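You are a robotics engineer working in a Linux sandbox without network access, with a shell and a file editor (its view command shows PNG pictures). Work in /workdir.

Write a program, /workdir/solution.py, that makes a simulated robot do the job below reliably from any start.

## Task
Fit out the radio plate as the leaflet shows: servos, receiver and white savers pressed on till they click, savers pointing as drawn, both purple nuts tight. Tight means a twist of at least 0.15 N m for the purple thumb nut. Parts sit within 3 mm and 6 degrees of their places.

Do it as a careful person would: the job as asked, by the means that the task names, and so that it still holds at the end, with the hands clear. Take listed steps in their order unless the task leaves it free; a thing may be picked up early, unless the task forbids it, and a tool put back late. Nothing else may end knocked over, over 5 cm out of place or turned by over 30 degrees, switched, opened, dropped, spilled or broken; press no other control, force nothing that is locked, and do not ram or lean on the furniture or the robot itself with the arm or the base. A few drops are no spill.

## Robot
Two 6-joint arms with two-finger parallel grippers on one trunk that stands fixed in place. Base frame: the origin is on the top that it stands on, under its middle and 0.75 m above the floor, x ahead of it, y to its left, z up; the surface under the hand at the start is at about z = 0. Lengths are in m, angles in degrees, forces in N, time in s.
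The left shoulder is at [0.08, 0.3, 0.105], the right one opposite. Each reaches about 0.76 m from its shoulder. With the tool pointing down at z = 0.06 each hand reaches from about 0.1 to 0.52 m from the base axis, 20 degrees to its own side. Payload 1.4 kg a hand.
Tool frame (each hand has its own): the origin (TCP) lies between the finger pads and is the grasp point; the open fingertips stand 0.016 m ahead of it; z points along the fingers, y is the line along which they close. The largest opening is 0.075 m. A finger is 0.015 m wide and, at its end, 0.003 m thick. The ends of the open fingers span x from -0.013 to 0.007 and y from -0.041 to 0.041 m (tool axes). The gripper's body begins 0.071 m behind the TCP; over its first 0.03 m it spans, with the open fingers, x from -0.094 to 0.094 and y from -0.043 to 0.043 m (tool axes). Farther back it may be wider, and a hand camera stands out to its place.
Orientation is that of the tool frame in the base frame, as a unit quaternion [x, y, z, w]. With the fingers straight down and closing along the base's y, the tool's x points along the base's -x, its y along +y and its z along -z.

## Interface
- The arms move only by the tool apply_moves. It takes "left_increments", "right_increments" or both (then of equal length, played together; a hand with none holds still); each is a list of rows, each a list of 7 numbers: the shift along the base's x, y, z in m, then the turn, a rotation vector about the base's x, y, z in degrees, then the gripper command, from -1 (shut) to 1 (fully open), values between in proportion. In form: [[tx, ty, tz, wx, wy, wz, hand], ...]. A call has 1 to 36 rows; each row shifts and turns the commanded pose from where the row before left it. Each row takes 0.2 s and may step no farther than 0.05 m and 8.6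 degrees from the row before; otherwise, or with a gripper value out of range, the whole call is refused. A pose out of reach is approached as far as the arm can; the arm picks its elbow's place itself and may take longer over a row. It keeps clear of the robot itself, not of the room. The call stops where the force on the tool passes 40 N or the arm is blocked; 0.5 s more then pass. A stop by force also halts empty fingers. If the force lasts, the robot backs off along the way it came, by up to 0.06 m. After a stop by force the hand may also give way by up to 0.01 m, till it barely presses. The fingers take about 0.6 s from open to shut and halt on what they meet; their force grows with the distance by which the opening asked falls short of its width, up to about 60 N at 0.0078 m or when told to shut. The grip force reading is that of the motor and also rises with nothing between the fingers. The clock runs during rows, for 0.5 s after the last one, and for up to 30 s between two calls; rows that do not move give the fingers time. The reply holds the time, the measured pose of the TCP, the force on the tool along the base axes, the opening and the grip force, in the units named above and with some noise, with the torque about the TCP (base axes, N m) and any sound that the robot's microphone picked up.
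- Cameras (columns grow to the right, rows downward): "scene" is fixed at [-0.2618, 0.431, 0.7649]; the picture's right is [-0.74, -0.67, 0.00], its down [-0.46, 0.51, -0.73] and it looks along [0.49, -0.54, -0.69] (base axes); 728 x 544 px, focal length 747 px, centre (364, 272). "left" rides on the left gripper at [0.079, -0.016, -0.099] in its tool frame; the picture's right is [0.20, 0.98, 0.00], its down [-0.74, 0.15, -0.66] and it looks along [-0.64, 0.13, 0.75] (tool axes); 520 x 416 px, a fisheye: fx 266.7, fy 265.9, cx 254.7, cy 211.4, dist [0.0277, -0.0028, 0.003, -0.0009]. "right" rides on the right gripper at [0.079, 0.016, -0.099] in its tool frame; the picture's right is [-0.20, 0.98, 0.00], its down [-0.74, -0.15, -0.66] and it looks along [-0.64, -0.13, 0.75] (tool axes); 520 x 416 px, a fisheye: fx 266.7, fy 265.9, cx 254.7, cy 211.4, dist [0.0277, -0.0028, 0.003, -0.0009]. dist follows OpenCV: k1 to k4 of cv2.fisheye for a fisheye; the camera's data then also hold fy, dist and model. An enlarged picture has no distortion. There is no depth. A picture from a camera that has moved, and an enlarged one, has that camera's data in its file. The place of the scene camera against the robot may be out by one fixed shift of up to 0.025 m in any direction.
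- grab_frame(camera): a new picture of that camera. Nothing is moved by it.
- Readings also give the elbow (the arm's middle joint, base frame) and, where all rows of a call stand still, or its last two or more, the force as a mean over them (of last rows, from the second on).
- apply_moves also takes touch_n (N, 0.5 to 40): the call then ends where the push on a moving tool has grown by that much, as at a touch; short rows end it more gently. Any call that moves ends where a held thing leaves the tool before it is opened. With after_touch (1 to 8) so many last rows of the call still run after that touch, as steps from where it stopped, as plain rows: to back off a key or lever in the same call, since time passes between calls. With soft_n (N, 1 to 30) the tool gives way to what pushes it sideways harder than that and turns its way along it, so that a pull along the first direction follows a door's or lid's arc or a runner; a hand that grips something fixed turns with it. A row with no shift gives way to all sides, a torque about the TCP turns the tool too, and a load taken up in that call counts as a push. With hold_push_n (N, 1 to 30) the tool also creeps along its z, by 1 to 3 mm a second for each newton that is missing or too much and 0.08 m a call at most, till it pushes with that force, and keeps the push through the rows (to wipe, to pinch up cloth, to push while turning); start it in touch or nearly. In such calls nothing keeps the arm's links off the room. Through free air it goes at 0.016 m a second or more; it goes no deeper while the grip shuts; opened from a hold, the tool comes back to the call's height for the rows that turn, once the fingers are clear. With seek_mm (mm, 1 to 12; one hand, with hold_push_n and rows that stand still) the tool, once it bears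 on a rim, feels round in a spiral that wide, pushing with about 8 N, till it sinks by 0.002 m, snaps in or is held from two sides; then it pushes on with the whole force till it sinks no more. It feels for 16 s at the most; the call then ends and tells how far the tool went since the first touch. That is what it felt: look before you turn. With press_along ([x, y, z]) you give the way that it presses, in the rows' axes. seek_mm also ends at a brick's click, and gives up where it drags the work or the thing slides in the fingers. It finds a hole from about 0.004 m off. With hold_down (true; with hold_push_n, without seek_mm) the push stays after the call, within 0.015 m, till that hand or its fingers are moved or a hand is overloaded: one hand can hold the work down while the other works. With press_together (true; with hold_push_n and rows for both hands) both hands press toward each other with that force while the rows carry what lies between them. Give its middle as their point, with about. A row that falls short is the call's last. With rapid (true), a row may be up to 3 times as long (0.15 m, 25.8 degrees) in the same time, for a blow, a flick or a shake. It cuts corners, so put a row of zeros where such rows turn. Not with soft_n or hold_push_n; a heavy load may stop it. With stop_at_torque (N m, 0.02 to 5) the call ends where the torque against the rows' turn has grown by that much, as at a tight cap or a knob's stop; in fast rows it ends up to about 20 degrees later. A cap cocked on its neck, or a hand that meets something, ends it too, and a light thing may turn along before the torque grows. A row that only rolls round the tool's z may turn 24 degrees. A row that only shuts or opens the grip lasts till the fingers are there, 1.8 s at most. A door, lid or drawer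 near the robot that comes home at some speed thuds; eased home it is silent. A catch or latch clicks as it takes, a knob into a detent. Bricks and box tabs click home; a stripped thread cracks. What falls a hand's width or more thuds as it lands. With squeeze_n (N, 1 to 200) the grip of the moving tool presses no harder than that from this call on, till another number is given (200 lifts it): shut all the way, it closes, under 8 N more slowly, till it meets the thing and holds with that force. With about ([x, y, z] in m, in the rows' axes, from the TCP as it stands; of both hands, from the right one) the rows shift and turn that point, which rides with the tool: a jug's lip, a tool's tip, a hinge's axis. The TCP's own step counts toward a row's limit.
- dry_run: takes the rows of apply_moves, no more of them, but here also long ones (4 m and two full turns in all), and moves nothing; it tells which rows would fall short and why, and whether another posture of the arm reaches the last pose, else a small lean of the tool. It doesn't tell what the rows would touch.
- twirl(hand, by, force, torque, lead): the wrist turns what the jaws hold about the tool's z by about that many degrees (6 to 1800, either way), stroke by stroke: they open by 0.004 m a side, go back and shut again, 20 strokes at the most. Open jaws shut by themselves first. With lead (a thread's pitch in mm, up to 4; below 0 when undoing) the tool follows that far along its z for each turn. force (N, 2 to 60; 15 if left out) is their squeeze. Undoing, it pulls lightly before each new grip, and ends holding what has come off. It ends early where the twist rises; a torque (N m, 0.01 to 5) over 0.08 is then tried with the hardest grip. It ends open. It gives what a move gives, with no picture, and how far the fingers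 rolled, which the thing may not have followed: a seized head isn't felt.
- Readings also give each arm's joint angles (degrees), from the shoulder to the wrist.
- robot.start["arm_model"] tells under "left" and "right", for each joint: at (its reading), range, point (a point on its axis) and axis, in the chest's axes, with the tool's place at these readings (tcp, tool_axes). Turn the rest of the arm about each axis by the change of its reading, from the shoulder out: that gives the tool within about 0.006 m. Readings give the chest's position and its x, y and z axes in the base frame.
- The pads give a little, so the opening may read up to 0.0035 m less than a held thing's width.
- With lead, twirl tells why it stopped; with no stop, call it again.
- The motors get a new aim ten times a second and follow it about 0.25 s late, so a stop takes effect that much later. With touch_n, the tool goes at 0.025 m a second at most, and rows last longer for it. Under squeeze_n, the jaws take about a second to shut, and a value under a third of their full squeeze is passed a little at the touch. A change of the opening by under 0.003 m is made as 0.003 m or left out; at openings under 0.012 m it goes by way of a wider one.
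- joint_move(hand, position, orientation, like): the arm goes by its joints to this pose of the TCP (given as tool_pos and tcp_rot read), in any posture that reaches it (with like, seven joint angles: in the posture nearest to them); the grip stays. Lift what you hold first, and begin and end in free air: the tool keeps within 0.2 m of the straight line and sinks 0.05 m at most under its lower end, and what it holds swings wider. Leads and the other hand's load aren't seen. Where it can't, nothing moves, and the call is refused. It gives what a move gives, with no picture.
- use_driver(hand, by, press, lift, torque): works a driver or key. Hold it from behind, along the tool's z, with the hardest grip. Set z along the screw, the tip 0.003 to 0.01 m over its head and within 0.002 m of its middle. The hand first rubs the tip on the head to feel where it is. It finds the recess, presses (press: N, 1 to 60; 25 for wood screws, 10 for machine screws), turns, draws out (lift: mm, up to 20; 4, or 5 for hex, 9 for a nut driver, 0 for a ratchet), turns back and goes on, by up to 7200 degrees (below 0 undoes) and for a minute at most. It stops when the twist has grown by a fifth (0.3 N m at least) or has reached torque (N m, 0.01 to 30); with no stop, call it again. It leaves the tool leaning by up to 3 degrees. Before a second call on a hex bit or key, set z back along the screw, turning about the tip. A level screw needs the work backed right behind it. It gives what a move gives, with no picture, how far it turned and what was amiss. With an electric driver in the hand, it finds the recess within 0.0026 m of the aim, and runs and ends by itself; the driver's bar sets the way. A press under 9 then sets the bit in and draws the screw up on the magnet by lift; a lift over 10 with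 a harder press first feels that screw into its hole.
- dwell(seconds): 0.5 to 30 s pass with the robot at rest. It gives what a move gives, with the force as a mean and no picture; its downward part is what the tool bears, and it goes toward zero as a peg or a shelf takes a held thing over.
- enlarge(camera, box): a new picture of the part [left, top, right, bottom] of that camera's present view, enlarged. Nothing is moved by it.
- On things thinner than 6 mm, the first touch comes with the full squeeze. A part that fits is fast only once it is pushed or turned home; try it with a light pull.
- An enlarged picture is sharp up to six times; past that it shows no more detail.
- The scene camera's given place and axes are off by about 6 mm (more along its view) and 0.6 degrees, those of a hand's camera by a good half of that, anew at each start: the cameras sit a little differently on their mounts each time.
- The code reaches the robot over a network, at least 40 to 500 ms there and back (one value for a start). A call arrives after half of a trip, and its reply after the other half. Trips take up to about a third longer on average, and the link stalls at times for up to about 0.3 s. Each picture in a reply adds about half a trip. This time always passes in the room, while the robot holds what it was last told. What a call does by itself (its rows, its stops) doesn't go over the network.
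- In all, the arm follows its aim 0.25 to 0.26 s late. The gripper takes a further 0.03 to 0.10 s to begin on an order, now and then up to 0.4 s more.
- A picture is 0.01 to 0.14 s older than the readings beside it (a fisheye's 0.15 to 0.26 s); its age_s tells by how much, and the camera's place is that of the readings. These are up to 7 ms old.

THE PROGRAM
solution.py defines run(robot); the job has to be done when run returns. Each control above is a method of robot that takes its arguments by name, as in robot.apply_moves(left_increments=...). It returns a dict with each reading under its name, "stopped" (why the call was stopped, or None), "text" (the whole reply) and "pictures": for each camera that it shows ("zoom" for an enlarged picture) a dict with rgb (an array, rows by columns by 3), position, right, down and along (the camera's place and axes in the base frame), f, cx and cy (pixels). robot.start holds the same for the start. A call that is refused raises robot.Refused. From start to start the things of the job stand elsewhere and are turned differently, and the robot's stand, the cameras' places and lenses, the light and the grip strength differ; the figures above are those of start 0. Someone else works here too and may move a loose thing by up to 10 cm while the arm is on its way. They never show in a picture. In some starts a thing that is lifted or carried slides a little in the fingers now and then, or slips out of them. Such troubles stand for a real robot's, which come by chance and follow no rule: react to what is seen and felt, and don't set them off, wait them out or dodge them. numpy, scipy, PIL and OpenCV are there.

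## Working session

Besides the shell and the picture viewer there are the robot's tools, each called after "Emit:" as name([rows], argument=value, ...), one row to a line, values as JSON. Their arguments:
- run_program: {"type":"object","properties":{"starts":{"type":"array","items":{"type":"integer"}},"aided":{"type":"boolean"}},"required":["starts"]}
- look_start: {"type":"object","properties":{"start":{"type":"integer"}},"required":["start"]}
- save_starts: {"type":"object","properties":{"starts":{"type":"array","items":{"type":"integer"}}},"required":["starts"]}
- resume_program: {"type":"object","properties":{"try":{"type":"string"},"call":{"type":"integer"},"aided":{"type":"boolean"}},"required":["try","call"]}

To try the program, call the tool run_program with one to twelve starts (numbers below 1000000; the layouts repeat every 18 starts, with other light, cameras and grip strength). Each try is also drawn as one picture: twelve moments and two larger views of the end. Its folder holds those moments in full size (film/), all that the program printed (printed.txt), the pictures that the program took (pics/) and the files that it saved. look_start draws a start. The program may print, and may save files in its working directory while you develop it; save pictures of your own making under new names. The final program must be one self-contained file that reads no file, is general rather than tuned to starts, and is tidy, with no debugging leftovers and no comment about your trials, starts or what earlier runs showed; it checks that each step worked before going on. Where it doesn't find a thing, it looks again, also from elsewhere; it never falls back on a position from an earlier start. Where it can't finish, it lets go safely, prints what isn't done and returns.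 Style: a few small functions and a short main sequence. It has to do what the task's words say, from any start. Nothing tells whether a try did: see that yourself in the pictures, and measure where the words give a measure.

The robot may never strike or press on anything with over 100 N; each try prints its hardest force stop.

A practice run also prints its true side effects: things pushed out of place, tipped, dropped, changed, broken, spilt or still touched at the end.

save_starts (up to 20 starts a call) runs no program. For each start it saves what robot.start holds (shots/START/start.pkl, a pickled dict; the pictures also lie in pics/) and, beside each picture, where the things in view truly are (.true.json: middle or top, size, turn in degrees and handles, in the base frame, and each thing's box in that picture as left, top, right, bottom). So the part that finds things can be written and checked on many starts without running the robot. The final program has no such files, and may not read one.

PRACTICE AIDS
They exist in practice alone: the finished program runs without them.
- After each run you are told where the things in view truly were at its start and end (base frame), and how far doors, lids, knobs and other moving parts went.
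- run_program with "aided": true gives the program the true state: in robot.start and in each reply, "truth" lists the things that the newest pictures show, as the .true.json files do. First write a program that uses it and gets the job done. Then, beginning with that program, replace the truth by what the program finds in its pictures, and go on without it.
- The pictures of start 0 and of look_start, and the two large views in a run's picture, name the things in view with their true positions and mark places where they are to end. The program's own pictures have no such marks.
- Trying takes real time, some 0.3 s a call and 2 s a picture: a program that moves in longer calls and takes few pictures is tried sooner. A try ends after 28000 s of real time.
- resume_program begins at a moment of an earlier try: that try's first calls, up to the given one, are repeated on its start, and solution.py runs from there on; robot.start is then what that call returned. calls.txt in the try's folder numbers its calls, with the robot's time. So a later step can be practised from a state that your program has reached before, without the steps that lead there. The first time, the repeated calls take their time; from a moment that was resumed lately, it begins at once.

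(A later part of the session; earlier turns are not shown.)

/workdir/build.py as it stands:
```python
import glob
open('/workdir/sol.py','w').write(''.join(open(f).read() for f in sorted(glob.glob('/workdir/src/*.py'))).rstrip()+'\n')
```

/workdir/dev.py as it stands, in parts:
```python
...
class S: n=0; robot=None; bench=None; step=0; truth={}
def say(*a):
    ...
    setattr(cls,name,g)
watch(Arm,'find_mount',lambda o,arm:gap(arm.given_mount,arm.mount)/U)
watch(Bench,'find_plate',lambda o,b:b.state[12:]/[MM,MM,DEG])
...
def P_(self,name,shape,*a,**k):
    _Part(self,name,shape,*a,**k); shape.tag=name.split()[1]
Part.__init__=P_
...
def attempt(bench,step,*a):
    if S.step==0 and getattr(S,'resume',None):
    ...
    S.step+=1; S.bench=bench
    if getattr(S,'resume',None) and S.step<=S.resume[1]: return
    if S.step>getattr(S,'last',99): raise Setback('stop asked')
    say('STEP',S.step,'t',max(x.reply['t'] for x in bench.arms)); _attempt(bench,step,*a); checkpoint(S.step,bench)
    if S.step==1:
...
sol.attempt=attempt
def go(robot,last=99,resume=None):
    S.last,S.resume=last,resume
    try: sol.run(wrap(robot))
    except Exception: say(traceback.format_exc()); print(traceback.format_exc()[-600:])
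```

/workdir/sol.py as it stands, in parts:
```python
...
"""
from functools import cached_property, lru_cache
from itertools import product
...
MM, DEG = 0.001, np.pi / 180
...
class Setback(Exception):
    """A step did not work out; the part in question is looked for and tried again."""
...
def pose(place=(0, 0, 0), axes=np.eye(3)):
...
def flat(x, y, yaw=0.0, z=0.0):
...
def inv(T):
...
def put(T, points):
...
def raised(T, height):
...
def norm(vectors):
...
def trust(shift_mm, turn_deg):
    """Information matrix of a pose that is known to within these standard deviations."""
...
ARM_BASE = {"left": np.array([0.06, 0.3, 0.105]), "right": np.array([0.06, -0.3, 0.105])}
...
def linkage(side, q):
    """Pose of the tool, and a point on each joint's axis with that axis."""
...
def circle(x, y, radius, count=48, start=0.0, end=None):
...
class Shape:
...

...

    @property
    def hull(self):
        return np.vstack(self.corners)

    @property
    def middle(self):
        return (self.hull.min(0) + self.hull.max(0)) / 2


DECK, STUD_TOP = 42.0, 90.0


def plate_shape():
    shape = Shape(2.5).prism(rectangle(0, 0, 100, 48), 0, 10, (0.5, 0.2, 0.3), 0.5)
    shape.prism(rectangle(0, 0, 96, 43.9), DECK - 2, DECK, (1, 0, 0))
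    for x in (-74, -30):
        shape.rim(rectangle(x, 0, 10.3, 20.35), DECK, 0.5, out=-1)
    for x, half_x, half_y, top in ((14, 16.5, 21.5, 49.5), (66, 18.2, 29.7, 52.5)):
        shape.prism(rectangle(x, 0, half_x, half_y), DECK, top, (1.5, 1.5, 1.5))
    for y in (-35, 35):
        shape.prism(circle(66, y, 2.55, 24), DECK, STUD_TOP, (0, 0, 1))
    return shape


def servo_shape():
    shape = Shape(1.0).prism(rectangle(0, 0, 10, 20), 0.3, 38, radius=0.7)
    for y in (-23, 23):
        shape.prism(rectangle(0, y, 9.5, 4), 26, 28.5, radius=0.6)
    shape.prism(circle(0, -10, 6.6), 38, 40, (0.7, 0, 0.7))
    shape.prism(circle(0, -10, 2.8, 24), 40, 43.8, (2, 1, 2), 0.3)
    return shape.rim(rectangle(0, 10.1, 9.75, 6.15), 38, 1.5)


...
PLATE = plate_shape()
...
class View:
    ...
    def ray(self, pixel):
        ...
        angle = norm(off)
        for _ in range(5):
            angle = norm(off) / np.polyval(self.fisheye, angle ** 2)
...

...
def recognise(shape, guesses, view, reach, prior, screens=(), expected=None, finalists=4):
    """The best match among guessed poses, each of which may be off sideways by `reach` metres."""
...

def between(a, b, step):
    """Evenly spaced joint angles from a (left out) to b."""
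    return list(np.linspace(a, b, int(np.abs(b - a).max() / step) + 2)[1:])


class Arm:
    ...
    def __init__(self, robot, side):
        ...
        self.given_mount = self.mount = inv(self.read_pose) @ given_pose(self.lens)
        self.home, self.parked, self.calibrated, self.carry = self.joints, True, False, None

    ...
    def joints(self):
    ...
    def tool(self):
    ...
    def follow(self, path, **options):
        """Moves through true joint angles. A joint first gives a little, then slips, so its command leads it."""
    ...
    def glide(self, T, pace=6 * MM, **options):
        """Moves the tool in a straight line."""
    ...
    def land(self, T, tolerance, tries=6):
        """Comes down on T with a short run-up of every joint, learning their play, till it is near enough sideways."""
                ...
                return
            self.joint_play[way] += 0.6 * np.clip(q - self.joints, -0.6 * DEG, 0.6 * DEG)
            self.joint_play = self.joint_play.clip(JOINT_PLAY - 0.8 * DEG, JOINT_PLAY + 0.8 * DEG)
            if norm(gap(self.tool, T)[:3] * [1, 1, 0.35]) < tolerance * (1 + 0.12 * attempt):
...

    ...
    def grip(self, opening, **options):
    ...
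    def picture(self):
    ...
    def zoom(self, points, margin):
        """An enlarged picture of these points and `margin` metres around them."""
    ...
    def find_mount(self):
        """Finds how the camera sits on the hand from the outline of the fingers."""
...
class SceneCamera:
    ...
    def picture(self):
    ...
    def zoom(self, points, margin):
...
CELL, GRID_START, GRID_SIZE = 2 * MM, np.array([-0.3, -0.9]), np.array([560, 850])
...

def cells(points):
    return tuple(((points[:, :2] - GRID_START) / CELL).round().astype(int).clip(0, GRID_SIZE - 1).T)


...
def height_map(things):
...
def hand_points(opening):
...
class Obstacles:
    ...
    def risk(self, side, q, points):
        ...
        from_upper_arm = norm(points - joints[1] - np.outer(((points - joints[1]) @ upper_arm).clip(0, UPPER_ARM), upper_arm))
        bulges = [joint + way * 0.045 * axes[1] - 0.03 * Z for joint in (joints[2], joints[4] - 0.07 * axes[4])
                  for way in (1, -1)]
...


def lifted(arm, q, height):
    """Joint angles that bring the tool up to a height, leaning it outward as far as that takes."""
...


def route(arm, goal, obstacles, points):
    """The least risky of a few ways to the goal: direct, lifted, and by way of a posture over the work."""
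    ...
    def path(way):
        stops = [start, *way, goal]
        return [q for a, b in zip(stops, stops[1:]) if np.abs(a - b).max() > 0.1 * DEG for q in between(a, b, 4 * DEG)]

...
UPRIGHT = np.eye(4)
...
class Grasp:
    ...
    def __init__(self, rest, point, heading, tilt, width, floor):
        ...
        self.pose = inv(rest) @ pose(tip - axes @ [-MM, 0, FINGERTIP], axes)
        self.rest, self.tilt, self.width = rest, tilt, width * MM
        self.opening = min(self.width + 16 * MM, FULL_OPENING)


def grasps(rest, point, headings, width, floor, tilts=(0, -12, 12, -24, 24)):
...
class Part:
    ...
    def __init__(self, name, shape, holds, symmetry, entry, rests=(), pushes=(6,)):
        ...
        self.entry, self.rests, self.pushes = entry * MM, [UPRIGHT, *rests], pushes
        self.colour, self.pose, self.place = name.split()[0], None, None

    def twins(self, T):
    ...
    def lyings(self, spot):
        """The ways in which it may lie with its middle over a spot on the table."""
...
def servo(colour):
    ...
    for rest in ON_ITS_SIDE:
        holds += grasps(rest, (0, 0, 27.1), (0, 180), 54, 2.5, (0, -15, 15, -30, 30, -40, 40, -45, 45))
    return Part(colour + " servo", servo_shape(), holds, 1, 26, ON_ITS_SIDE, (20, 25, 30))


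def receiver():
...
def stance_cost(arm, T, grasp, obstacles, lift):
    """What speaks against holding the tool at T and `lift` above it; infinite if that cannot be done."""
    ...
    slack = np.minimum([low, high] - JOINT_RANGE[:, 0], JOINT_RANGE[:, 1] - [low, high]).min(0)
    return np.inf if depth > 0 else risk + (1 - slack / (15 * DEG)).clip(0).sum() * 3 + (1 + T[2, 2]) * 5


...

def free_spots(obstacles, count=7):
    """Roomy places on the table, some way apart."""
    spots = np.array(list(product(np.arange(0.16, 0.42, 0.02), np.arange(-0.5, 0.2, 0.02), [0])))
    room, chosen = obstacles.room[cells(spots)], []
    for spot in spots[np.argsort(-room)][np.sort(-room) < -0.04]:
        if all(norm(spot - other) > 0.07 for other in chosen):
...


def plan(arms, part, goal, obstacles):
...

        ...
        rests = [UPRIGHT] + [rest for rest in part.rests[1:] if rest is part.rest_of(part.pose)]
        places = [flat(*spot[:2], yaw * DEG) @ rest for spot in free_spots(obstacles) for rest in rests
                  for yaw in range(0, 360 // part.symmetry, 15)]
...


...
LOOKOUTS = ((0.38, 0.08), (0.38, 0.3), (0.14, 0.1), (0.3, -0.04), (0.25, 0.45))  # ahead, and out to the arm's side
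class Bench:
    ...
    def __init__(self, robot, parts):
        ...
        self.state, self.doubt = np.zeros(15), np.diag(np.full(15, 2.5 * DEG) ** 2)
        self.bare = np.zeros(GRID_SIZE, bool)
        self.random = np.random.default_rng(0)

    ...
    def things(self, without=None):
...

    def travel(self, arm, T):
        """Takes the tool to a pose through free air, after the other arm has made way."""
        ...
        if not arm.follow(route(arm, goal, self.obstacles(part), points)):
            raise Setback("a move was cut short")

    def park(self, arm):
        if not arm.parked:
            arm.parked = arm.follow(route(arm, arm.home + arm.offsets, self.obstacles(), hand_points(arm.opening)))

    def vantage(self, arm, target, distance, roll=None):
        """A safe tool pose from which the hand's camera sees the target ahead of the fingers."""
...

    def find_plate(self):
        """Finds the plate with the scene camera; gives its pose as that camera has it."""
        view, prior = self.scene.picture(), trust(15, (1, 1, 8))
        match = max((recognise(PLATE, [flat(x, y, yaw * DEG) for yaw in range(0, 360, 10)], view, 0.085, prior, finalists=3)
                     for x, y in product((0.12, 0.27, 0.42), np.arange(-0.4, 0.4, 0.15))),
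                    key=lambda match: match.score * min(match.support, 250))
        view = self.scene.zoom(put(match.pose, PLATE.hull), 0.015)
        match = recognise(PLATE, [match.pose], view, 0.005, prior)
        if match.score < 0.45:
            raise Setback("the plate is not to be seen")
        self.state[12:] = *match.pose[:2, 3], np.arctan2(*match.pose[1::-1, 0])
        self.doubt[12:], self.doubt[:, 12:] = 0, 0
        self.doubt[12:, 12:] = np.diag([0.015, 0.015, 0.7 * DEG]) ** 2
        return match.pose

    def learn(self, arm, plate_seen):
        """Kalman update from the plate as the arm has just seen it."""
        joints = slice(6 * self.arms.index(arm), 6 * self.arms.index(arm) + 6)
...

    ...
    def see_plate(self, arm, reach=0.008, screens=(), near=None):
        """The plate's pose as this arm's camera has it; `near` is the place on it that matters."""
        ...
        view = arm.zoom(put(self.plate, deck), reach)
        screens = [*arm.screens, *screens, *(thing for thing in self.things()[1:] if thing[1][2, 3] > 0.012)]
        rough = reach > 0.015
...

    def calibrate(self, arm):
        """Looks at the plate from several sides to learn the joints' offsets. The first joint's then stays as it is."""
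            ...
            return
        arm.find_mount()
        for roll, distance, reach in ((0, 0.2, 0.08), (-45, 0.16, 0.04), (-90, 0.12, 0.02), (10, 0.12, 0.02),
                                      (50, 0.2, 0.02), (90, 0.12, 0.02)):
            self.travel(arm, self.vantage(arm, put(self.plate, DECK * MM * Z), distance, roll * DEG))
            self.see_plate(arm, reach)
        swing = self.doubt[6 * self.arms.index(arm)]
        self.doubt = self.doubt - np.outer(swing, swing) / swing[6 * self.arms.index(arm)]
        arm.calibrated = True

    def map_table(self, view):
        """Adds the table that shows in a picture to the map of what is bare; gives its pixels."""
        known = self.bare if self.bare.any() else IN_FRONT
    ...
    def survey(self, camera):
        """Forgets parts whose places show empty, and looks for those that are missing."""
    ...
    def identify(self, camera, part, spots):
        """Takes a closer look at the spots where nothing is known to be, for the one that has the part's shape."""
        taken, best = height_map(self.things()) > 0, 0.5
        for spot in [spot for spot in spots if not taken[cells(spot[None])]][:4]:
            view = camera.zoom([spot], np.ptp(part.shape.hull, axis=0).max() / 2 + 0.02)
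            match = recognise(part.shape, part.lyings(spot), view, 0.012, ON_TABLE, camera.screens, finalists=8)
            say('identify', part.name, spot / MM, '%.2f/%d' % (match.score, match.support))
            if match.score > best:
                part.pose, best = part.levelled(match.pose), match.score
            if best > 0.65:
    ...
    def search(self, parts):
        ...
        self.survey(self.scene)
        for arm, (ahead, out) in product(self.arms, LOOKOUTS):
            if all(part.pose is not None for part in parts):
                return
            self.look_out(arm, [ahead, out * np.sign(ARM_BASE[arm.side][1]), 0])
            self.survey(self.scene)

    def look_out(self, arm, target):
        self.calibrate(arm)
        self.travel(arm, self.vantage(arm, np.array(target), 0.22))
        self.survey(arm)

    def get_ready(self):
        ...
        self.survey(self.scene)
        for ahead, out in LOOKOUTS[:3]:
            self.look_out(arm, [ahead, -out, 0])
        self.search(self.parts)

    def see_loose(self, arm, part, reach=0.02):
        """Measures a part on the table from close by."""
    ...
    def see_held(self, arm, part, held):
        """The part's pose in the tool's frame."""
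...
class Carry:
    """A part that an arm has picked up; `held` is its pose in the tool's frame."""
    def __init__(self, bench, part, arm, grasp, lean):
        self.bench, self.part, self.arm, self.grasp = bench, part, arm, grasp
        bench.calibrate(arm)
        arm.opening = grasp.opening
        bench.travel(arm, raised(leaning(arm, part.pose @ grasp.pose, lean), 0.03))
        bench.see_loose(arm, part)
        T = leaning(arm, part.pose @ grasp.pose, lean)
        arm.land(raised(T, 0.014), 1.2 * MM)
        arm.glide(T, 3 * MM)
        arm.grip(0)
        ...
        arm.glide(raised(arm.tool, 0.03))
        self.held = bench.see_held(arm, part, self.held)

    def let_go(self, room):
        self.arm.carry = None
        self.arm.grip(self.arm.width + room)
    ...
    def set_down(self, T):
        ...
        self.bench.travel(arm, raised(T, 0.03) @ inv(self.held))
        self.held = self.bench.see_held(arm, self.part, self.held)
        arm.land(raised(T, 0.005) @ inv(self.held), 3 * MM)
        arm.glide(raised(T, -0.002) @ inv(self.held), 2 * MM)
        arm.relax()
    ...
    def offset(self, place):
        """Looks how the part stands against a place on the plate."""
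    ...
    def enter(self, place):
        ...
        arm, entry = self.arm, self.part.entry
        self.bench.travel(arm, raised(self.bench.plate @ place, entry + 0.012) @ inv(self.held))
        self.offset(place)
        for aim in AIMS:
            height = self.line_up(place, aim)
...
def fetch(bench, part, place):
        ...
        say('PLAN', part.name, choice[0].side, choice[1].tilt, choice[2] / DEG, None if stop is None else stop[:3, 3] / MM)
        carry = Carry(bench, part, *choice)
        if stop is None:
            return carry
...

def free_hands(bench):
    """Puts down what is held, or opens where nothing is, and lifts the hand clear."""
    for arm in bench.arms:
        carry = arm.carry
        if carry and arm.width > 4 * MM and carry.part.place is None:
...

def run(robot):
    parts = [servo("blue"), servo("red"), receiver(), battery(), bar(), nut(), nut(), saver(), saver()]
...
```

```bash
cd /workdir && git init -q 2>/dev/null; git add src dev.py build.py >/dev/null 2>&1; git -c user.name=a -c user.email=a@b commit -qm v1 2>/dev/null; cp -r src tmp/src_v1
python3 - <<'E'
import re
def sub(f,a,b,n=1):
    s=open(f).read(); assert s.count(a)>=1,(f,a); open(f,'w').write(s.replace(a,b) if n==0 else s.replace(a,b,n))
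sub('src/a_geometry.py','from functools import','from contextlib import suppress\nfrom copy import copy\nfrom functools import')
# ---- arm
sub('src/d_arm.py','self.home, self.parked, self.calibrated, self.carry = self.joints, True, False, None','self.parked, self.calibrated, self.carry = True, False, None')
sub('src/d_arm.py','''                return
            self.joint_play[way] +=''','''                raise Setback("a move was cut short")
            if self.tool[2, 3] - T[2, 3] > 0.008:
                raise Setback("something is in the way")
            self.joint_play[way] +=''')
# ---- room
sub('src/e_room.py','''

def cells(points):''','''
HOUSING = np.c_[circle(0, 0, 0.045, 8), np.full(8, -0.025)]
PARKED = np.radians([0, -12, 95, 75, 90, 0])


def cells(points):''')
s=open('src/e_room.py').read()
a=s.index('        bulges = ['); b=s.index('def lifted')
s=s[:a]+'''        points = np.vstack([points, *(HOUSING + at for at in (joints[2], joints[3], joints[4] - 0.07 * axes[4]))])
        at, height = cells(points), points[:, 2]
        unseen = self.unseen[cells(np.maximum(points, [0.14, -9, -9]))]
        toward_other_arm = -points[:, 1] * np.sign(ARM_BASE[side][1])
        return (max((self.known[at] - height).max(), 0.045 - from_upper_arm.min(), toward_other_arm.max() - 0.24),
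                (self.near[at] - height).clip(0).sum() / 0.2 + (unseen - height).clip(0, 0.15).sum() / 0.025)


'''+s[b:]
s=s.replace('''        return [q for a, b in zip(stops, stops[1:]) if np.abs(a - b).max() > 0.1 * DEG for q in between(a, b, 4 * DEG)]''',
'''        return [q for a, b in zip(stops, stops[1:]) if np.abs(a - b).max() > 0.1 * DEG for q in [*between(a, b), b]]''')
open('src/e_room.py','w').write(s)
sub('src/d_arm.py','''def between(a, b, step):
    """Evenly spaced joint angles from a (left out) to b."""
    return list(np.linspace(a, b, int(np.abs(b - a).max() / step) + 2)[1:])''','''def between(a, b):
    """Evenly spaced joint angles from a (left out) to b."""
    return list(np.linspace(a, b, int(np.abs((b - a) / np.radians([4, 4, 4, 5, 5, 7])).max()) + 2)[1:])''')
# ---- parts
sub('src/f_parts.py','self.rest, self.tilt, self.width = rest, tilt, width * MM','self.rest, self.tilt, self.width, self.failures = rest, tilt, width * MM, 0')
sub('src/f_parts.py','''40, -40, 45, -45))''' if '40, -40, 45, -45))' in open('src/f_parts.py').read() else '''-40, 40, -45, 45))
''','''-40, 40, -45, 45))
        holds += grasps(rest, (0, 12, 19), (90, 270), 38, 4)
        holds += grasps(rest, (0, 0, 14), [180 * (rest[0, 2] > 0)], 40, 4)
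''')
s=open('src/f_parts.py').read()
s=s.replace('''def free_spots(obstacles, count=7):
    """Roomy places on the table, some way apart."""''','''def free_spots(obstacles, part, count=8):
    """Places on the table with room for a part, some way apart."""''').replace('[np.sort(-room) < -0.04]','[np.sort(-room) < -part.radius - 0.006]').replace('free_spots(obstacles) for','free_spots(obstacles, part) for')
s=s.replace('''        self.colour, self.pose, self.place = name.split()[0], None, None
''','''        self.colour, self.radius = name.split()[0], norm(shape.hull - shape.middle).max()
        self.pose = self.place = None
''')
s=s.replace('''    return np.inf if depth > 0 else risk + (1 - slack / (15 * DEG)).clip(0).sum() * 3 + (1 + T[2, 2]) * 5''','''    strain = (1 - slack / np.radians([15, 15, 25, 15, 15, 15])).clip(0).sum()
    return np.inf if depth > 0 else risk + 3 * strain + 5 * (1 + T[2, 2]) + 4 * grasp.failures''')
open('src/f_parts.py','w').write(s)
# ---- bench
s=open('src/g_bench.py').read()
a=s.index('    def travel('); b=s.index('    def vantage')
s=s[:a]+'''    @property
    def fitted_plate(self):
        """The plate's model, with the edges hidden that the parts on it hide."""
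        shape = copy(PLATE)
        shape.planes = PLATE.planes + [planes @ inv(part.place) for part in self.parts if part.place is not None
                                       for planes in part.shape.planes]
        return shape

    def move(self, arm, goal):
        """Takes the arm to these joint angles through free air."""
        points, part = hand_points(arm.opening), None
        if arm.carry:
            part = arm.carry.part
            points = np.vstack([hand_points(round(arm.width, 3)), put(arm.carry.held, part.shape.hull)])
        if not arm.follow(route(arm, goal, self.obstacles(part), points)) or np.abs(arm.joints - goal).max() > 3 * DEG:
            raise Setback("a move was cut short")

    def park(self, arm):
        if not arm.parked:
            self.move(arm, PARKED)
            arm.parked = True

    def travel(self, arm, T, height=0.0):
        """Takes the tool to a pose, or to a height above it, after the other arm has made way."""
        self.park(self.arms[1 - self.arms.index(arm)])
        goal = arm.reaches(T, margin=DEG)
        if goal is None:
            raise Setback("out of reach")
        arm.parked = False
        self.move(arm, lifted(arm, goal, height))

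'''+s[b:]
a=s.index('    def find_plate'); b=s.index('    def learn')
s=s[:a]+'''    def find_plate(self):
        """Finds the plate with the scene camera; gives its pose as that camera has it."""
        view, shape, prior = self.scene.picture(), self.fitted_plate, trust(15, (1, 1, 8))
        match = max((recognise(shape, [flat(x, y, yaw * DEG) for yaw in range(0, 360, 10)], view, 0.085, prior, finalists=3)
                     for x, y in product((0.12, 0.27, 0.42), np.arange(-0.4, 0.4, 0.15))),
                    key=lambda match: match.score * min(match.support, 250))
        view = self.scene.zoom(put(match.pose, PLATE.hull), 0.015)
        match = recognise(shape, [match.pose], view, 0.005, prior)
        if match.score < 0.45:
            raise Setback("the plate is not to be seen")
        self.state[12:] = *match.pose[:2, 3], np.arctan2(*match.pose[1::-1, 0])
        self.doubt[12:], self.doubt[:, 12:] = 0, 0
        self.doubt[12:, 12:] = np.diag([0.015, 0.015, 0.7 * DEG]) ** 2
        self.plate_lost = False
        return match.pose

'''+s[b:]
s=s.replace('''        self.bare = np.zeros(GRID_SIZE, bool)
''','''        self.bare, self.plate_lost = np.zeros(GRID_SIZE, bool), False
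''')
a=s.index('        screens = [*arm.screens'); b=s.index('    def calibrate')
s=s[:a]+'''        guesses, prior = [self.plate], trust(4, 1)
        if reach > 0.015:
            shifts = product(*[(0, -0.5 * reach, 0.5 * reach)[:3 if reach > 0.03 else 1]] * 2, (0, -0.012, 0.012))
            guesses = [pose(shift) @ self.plate @ flat(0, 0, yaw * DEG) for shift in shifts for yaw in (0, -4, 4, -8, 8)]
            reach, prior = max(0.5 * reach, 0.02), trust(15, 4)
        match = recognise(self.fitted_plate, guesses, view, reach, prior, [*arm.screens, *screens], finalists=8)
        self.plate_lost = match.score < 0.5 or match.support < 60
        if self.plate_lost:
            raise Setback("the plate is not where it was")
        return self.learn(arm, match.pose)

'''+s[b:]
a=s.index('        arm.find_mount()'); b=s.index('        swing = self.doubt')
s=s[:a]+'''        arm.find_mount()
        reaches = [0.08, 0.04, 0.02, 0.02, 0.02, 0.02]
        for roll, distance in [(0, 0.2), (-45, 0.16), (-90, 0.12), (10, 0.12), (50, 0.2), (90, 0.12)] * 2:
            with suppress(Setback):
                if reaches:
                    self.travel(arm, self.vantage(arm, put(self.plate, DECK * MM * Z), distance, roll * DEG))
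                    self.see_plate(arm, reaches[0])
                    reaches.pop(0)
        if reaches:
            raise Setback("the plate is not to be seen")
'''+s[b:]
s=s.replace('''            if match.score > best:
                part.pose, best''','''            middle = put(match.pose, part.shape.middle)
            if match.score > best and all(norm(middle - other) > 0.018 for other in known):
                part.pose, best''')
s=s.replace('''        taken, best = height_map(self.things()) > 0, 0.5
''','''        taken, best = height_map(self.things()) > 0, 0.5
        known = [other.middle for other in self.parts if other.pose is not None and other.place is None]
''')
s=s.replace('''            view = camera.zoom([spot], np.ptp(part.shape.hull, axis=0).max() / 2 + 0.02)''','''            view = camera.zoom([spot], part.radius + 0.016)''')
s=s.replace('''    def see_loose(''','''    def take_stock(self):
        """Gets the arms out of the way and looks where things are now."""
        for arm in self.arms:
            self.park(arm)
        if self.plate_lost and self.arms[0].calibrated:
            self.find_plate()
            self.travel(self.arms[0], self.vantage(self.arms[0], put(self.plate, DECK * MM * Z), 0.16))
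            self.see_plate(self.arms[0], 0.025)

    def see_loose(''')
open('src/g_bench.py','w').write(s)
# ---- carry
s=open('src/i_carry.py').read()
s=s.replace('''        bench.calibrate(arm)
        arm.opening = grasp.opening
''','''        arm.opening = grasp.opening
''')
s=s.replace('''        arm.land(raised(T, 0.014), 1.2 * MM)
''','''        grasp.failures += 1
        arm.land(raised(T, 0.014), 1.2 * MM)
''').replace('''        self.held = bench.see_held(arm, part, self.held)

''','''        self.held = bench.see_held(arm, part, self.held)
        grasp.failures -= 1

''')
s=s.replace('''        self.held = self.bench.see_held(arm, self.part, self.held)
        arm.land(raised(T, 0.005) @ inv(self.held), 3 * MM)
''','''        with suppress(Setback):
            self.held = self.bench.see_held(arm, self.part, self.held)
            arm.land(raised(T, 0.005) @ inv(self.held), 3 * MM)
''')
s=s.replace('''        self.bench.travel(arm, raised(self.bench.plate @ place, entry + 0.012) @ inv(self.held))
        self.offset(place)
''','''        T = self.bench.plate @ place @ inv(self.held)
        self.bench.travel(arm, raised(T, entry + 0.012), T[2, 3] - place[2, 3] + OVER_THE_STUDS)
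        self.offset(place)
        arm.glide(raised(self.plate @ place, entry + 0.012) @ inv(self.held))
''')
s=s.replace('''AIMS =''','''OVER_THE_STUDS = 0.1
AIMS =''')
s=s.replace('''        carry = Carry(bench, part, *choice)
''','''        if not choice[0].calibrated:
            bench.look_about(choice[0])
            continue
        carry = Carry(bench, part, *choice)
''').replace('for _ in range(5):','for _ in range(6):')
open('src/i_carry.py','w').write(s)
s=open('src/g_bench.py').read()
s=s.replace('''            self.look_out(arm, [ahead, out * np.sign(ARM_BASE[arm.side][1]), 0])
''','''            self.look_out(arm, *lookout)
''').replace('for arm, (ahead, out) in product','for arm, lookout in product')
s=s.replace('''    def look_out(self, arm, target):
        self.calibrate(arm)
        self.travel(arm, self.vantage(arm, np.array(target), 0.22))
        self.survey(arm)
''','''    def look_out(self, arm, ahead, out):
        self.calibrate(arm)
        self.travel(arm, self.vantage(arm, np.array([ahead, out * np.sign(ARM_BASE[arm.side][1]), 0]), 0.22))
        self.survey(arm)

    def look_about(self, arm):
        for lookout in LOOKOUTS[:3]:
            self.look_out(arm, *lookout)
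''').replace('''        for ahead, out in LOOKOUTS[:3]:
            self.look_out(arm, [ahead, -out, 0])
''','''        self.look_about(arm)
''')
open('src/g_bench.py','w').write(s)
s=open('src/k_main.py').read()
a=s.index('def free_hands'); b=s.index('def run(')
s=s[:a]+'''def recover(bench):
    """Backs off, looks about and puts down what is still held."""
    for arm in bench.arms:
        if arm.carry and arm.carry.part.place is None and arm.width < 4 * MM:
            arm.carry.part.pose = arm.carry = None
        if not arm.carry or arm.carry.part.place is not None:
            arm.carry = None
            arm.grip(max(arm.opening, arm.width + 0.012))
        if not arm.parked:
            arm.glide(raised(arm.tool, 0.03))
    bench.take_stock()
    for carry in [arm.carry for arm in bench.arms if arm.carry]:
        obstacles = bench.obstacles(carry.part)
        places = [T for spot in free_spots(obstacles, carry.part) for T in carry.part.lyings(spot)]
        carry.set_down(min(places, key=lambda T: stance_cost(carry.arm, T @ inv(carry.held), carry.grasp, obstacles, 0.03)))


def attempt(bench, step, *arguments):
    """Runs a step, and again after each setback."""
    for number in range(TRIES):
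        try:
            if number:
                recover(bench)
            return step(bench, *arguments)
        except Setback as setback:
            say('SETBACK', setback)
            if number == TRIES - 1:
                raise


'''+s[b:]
s=s.replace('def recover','TRIES = 8\n\n\ndef recover')
s=s.replace('''    for arm in bench.arms:
        bench.park(arm)''','''        with suppress(Setback, robot.Refused):
            recover(bench)
    for arm in bench.arms:
        with suppress(Setback, robot.Refused):
            bench.park(arm)''')
open('src/k_main.py','w').write(s)
s=open('dev.py').read()
s=s.replace("    if S.step>getattr(S,'last',99): raise Setback('stop asked')\n","    if S.step>S.last: raise Stop()\n    if S.step in S.skip: return\n")
s=s.replace("def go(robot,last=99,resume=None):\n    S.last,S.resume=last,resume","class Stop(Exception): pass\ndef go(robot,last=99,resume=None,skip=()):\n    S.last,S.resume,S.skip=last,resume,skip").replace("    except Exception: say(traceback","    except Stop: pass\n    except Exception: say(traceback")
s=s.replace("shape.tag=name.split()[1]","shape.tag=name.split()[1]").replace("(arm.given_mount,arm.mount)/U)","(arm.given_mount,arm.mount)/U)")
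open('dev.py','w').write(s)
E
python3 build.py; cat > solution.py <<'E'
import sys; sys.path.insert(0,'/workdir')
import dev
def run(robot): dev.go(robot,last=1)
E
./py - <<'E'
from sol import *
np.set_printoptions(precision=3,suppress=True)
T,P,A=linkage('right',PARKED); print(T,P)
s=servo('blue')
for g in s.grasps:
    if g.tilt==0 and g.rest is not UPRIGHT: print(g.width, g.pose[:3,3], 'toolx',g.pose[:3,0],'tooly',g.pose[:3,1])
E
```

```text
[[-0.927  0.     0.375  0.31 ]
 [ 0.     1.     0.    -0.3  ]
 [-0.375  0.    -0.927  0.213]
 [ 0.     0.     0.     1.   ]] [[ 0.06  -0.3    0.105]
 [ 0.08  -0.3    0.105]
 [ 0.025 -0.3    0.363]
 [ 0.261 -0.3    0.453]
 [ 0.289 -0.3    0.384]
 [ 0.289 -0.3    0.384]]
0.054 [-0.008  0.     0.026] toolx [-0.  0. -1.] tooly [0. 1. 0.]
0.054 [-0.008 -0.     0.028] toolx [ 0. -0.  1.] tooly [-0. -1. -0.]
0.038 [-0.01   0.011  0.019] toolx [-0. -1. -0.] tooly [-0.  0. -1.]
0.038 [-0.01   0.013  0.019] toolx [0. 1. 0.] tooly [ 0. -0.  1.]
0.04 [-0.01  -0.     0.015] toolx [ 0. -0.  1.] tooly [-0. -1. -0.]
0.054 [0.008 0.    0.028] toolx [-0.  0.  1.] tooly [0. 1. 0.]
0.054 [ 0.008 -0.     0.026] toolx [ 0. -0. -1.] tooly [-0. -1.  0.]
0.038 [0.01  0.011 0.019] toolx [-0. -1.  0.] tooly [-0.  0.  1.]
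0.038 [0.01  0.013 0.019] toolx [ 0.  1. -0.] tooly [ 0. -0. -1.]
0.04 [0.01  0.    0.015] toolx [-0.  0.  1.] tooly [0. 1. 0.]
```

```bash
cd /workdir && sed -i 's/holds += grasps(rest, (0, 0, 14), \[180 \* (rest\[0, 2\] > 0)\], 40, 4)/holds += grasps(rest, (0, 0, 12), [180 * (rest[0, 2] > 0)], 40, 4, (0, -12, 12))/' src/f_parts.py && python3 build.py && (while true; do free -m | awk '/Mem/{print $3}'; sleep 20; done > tmp/mem.txt 2>&1 &) ; echo ok
```

```text
ok
```

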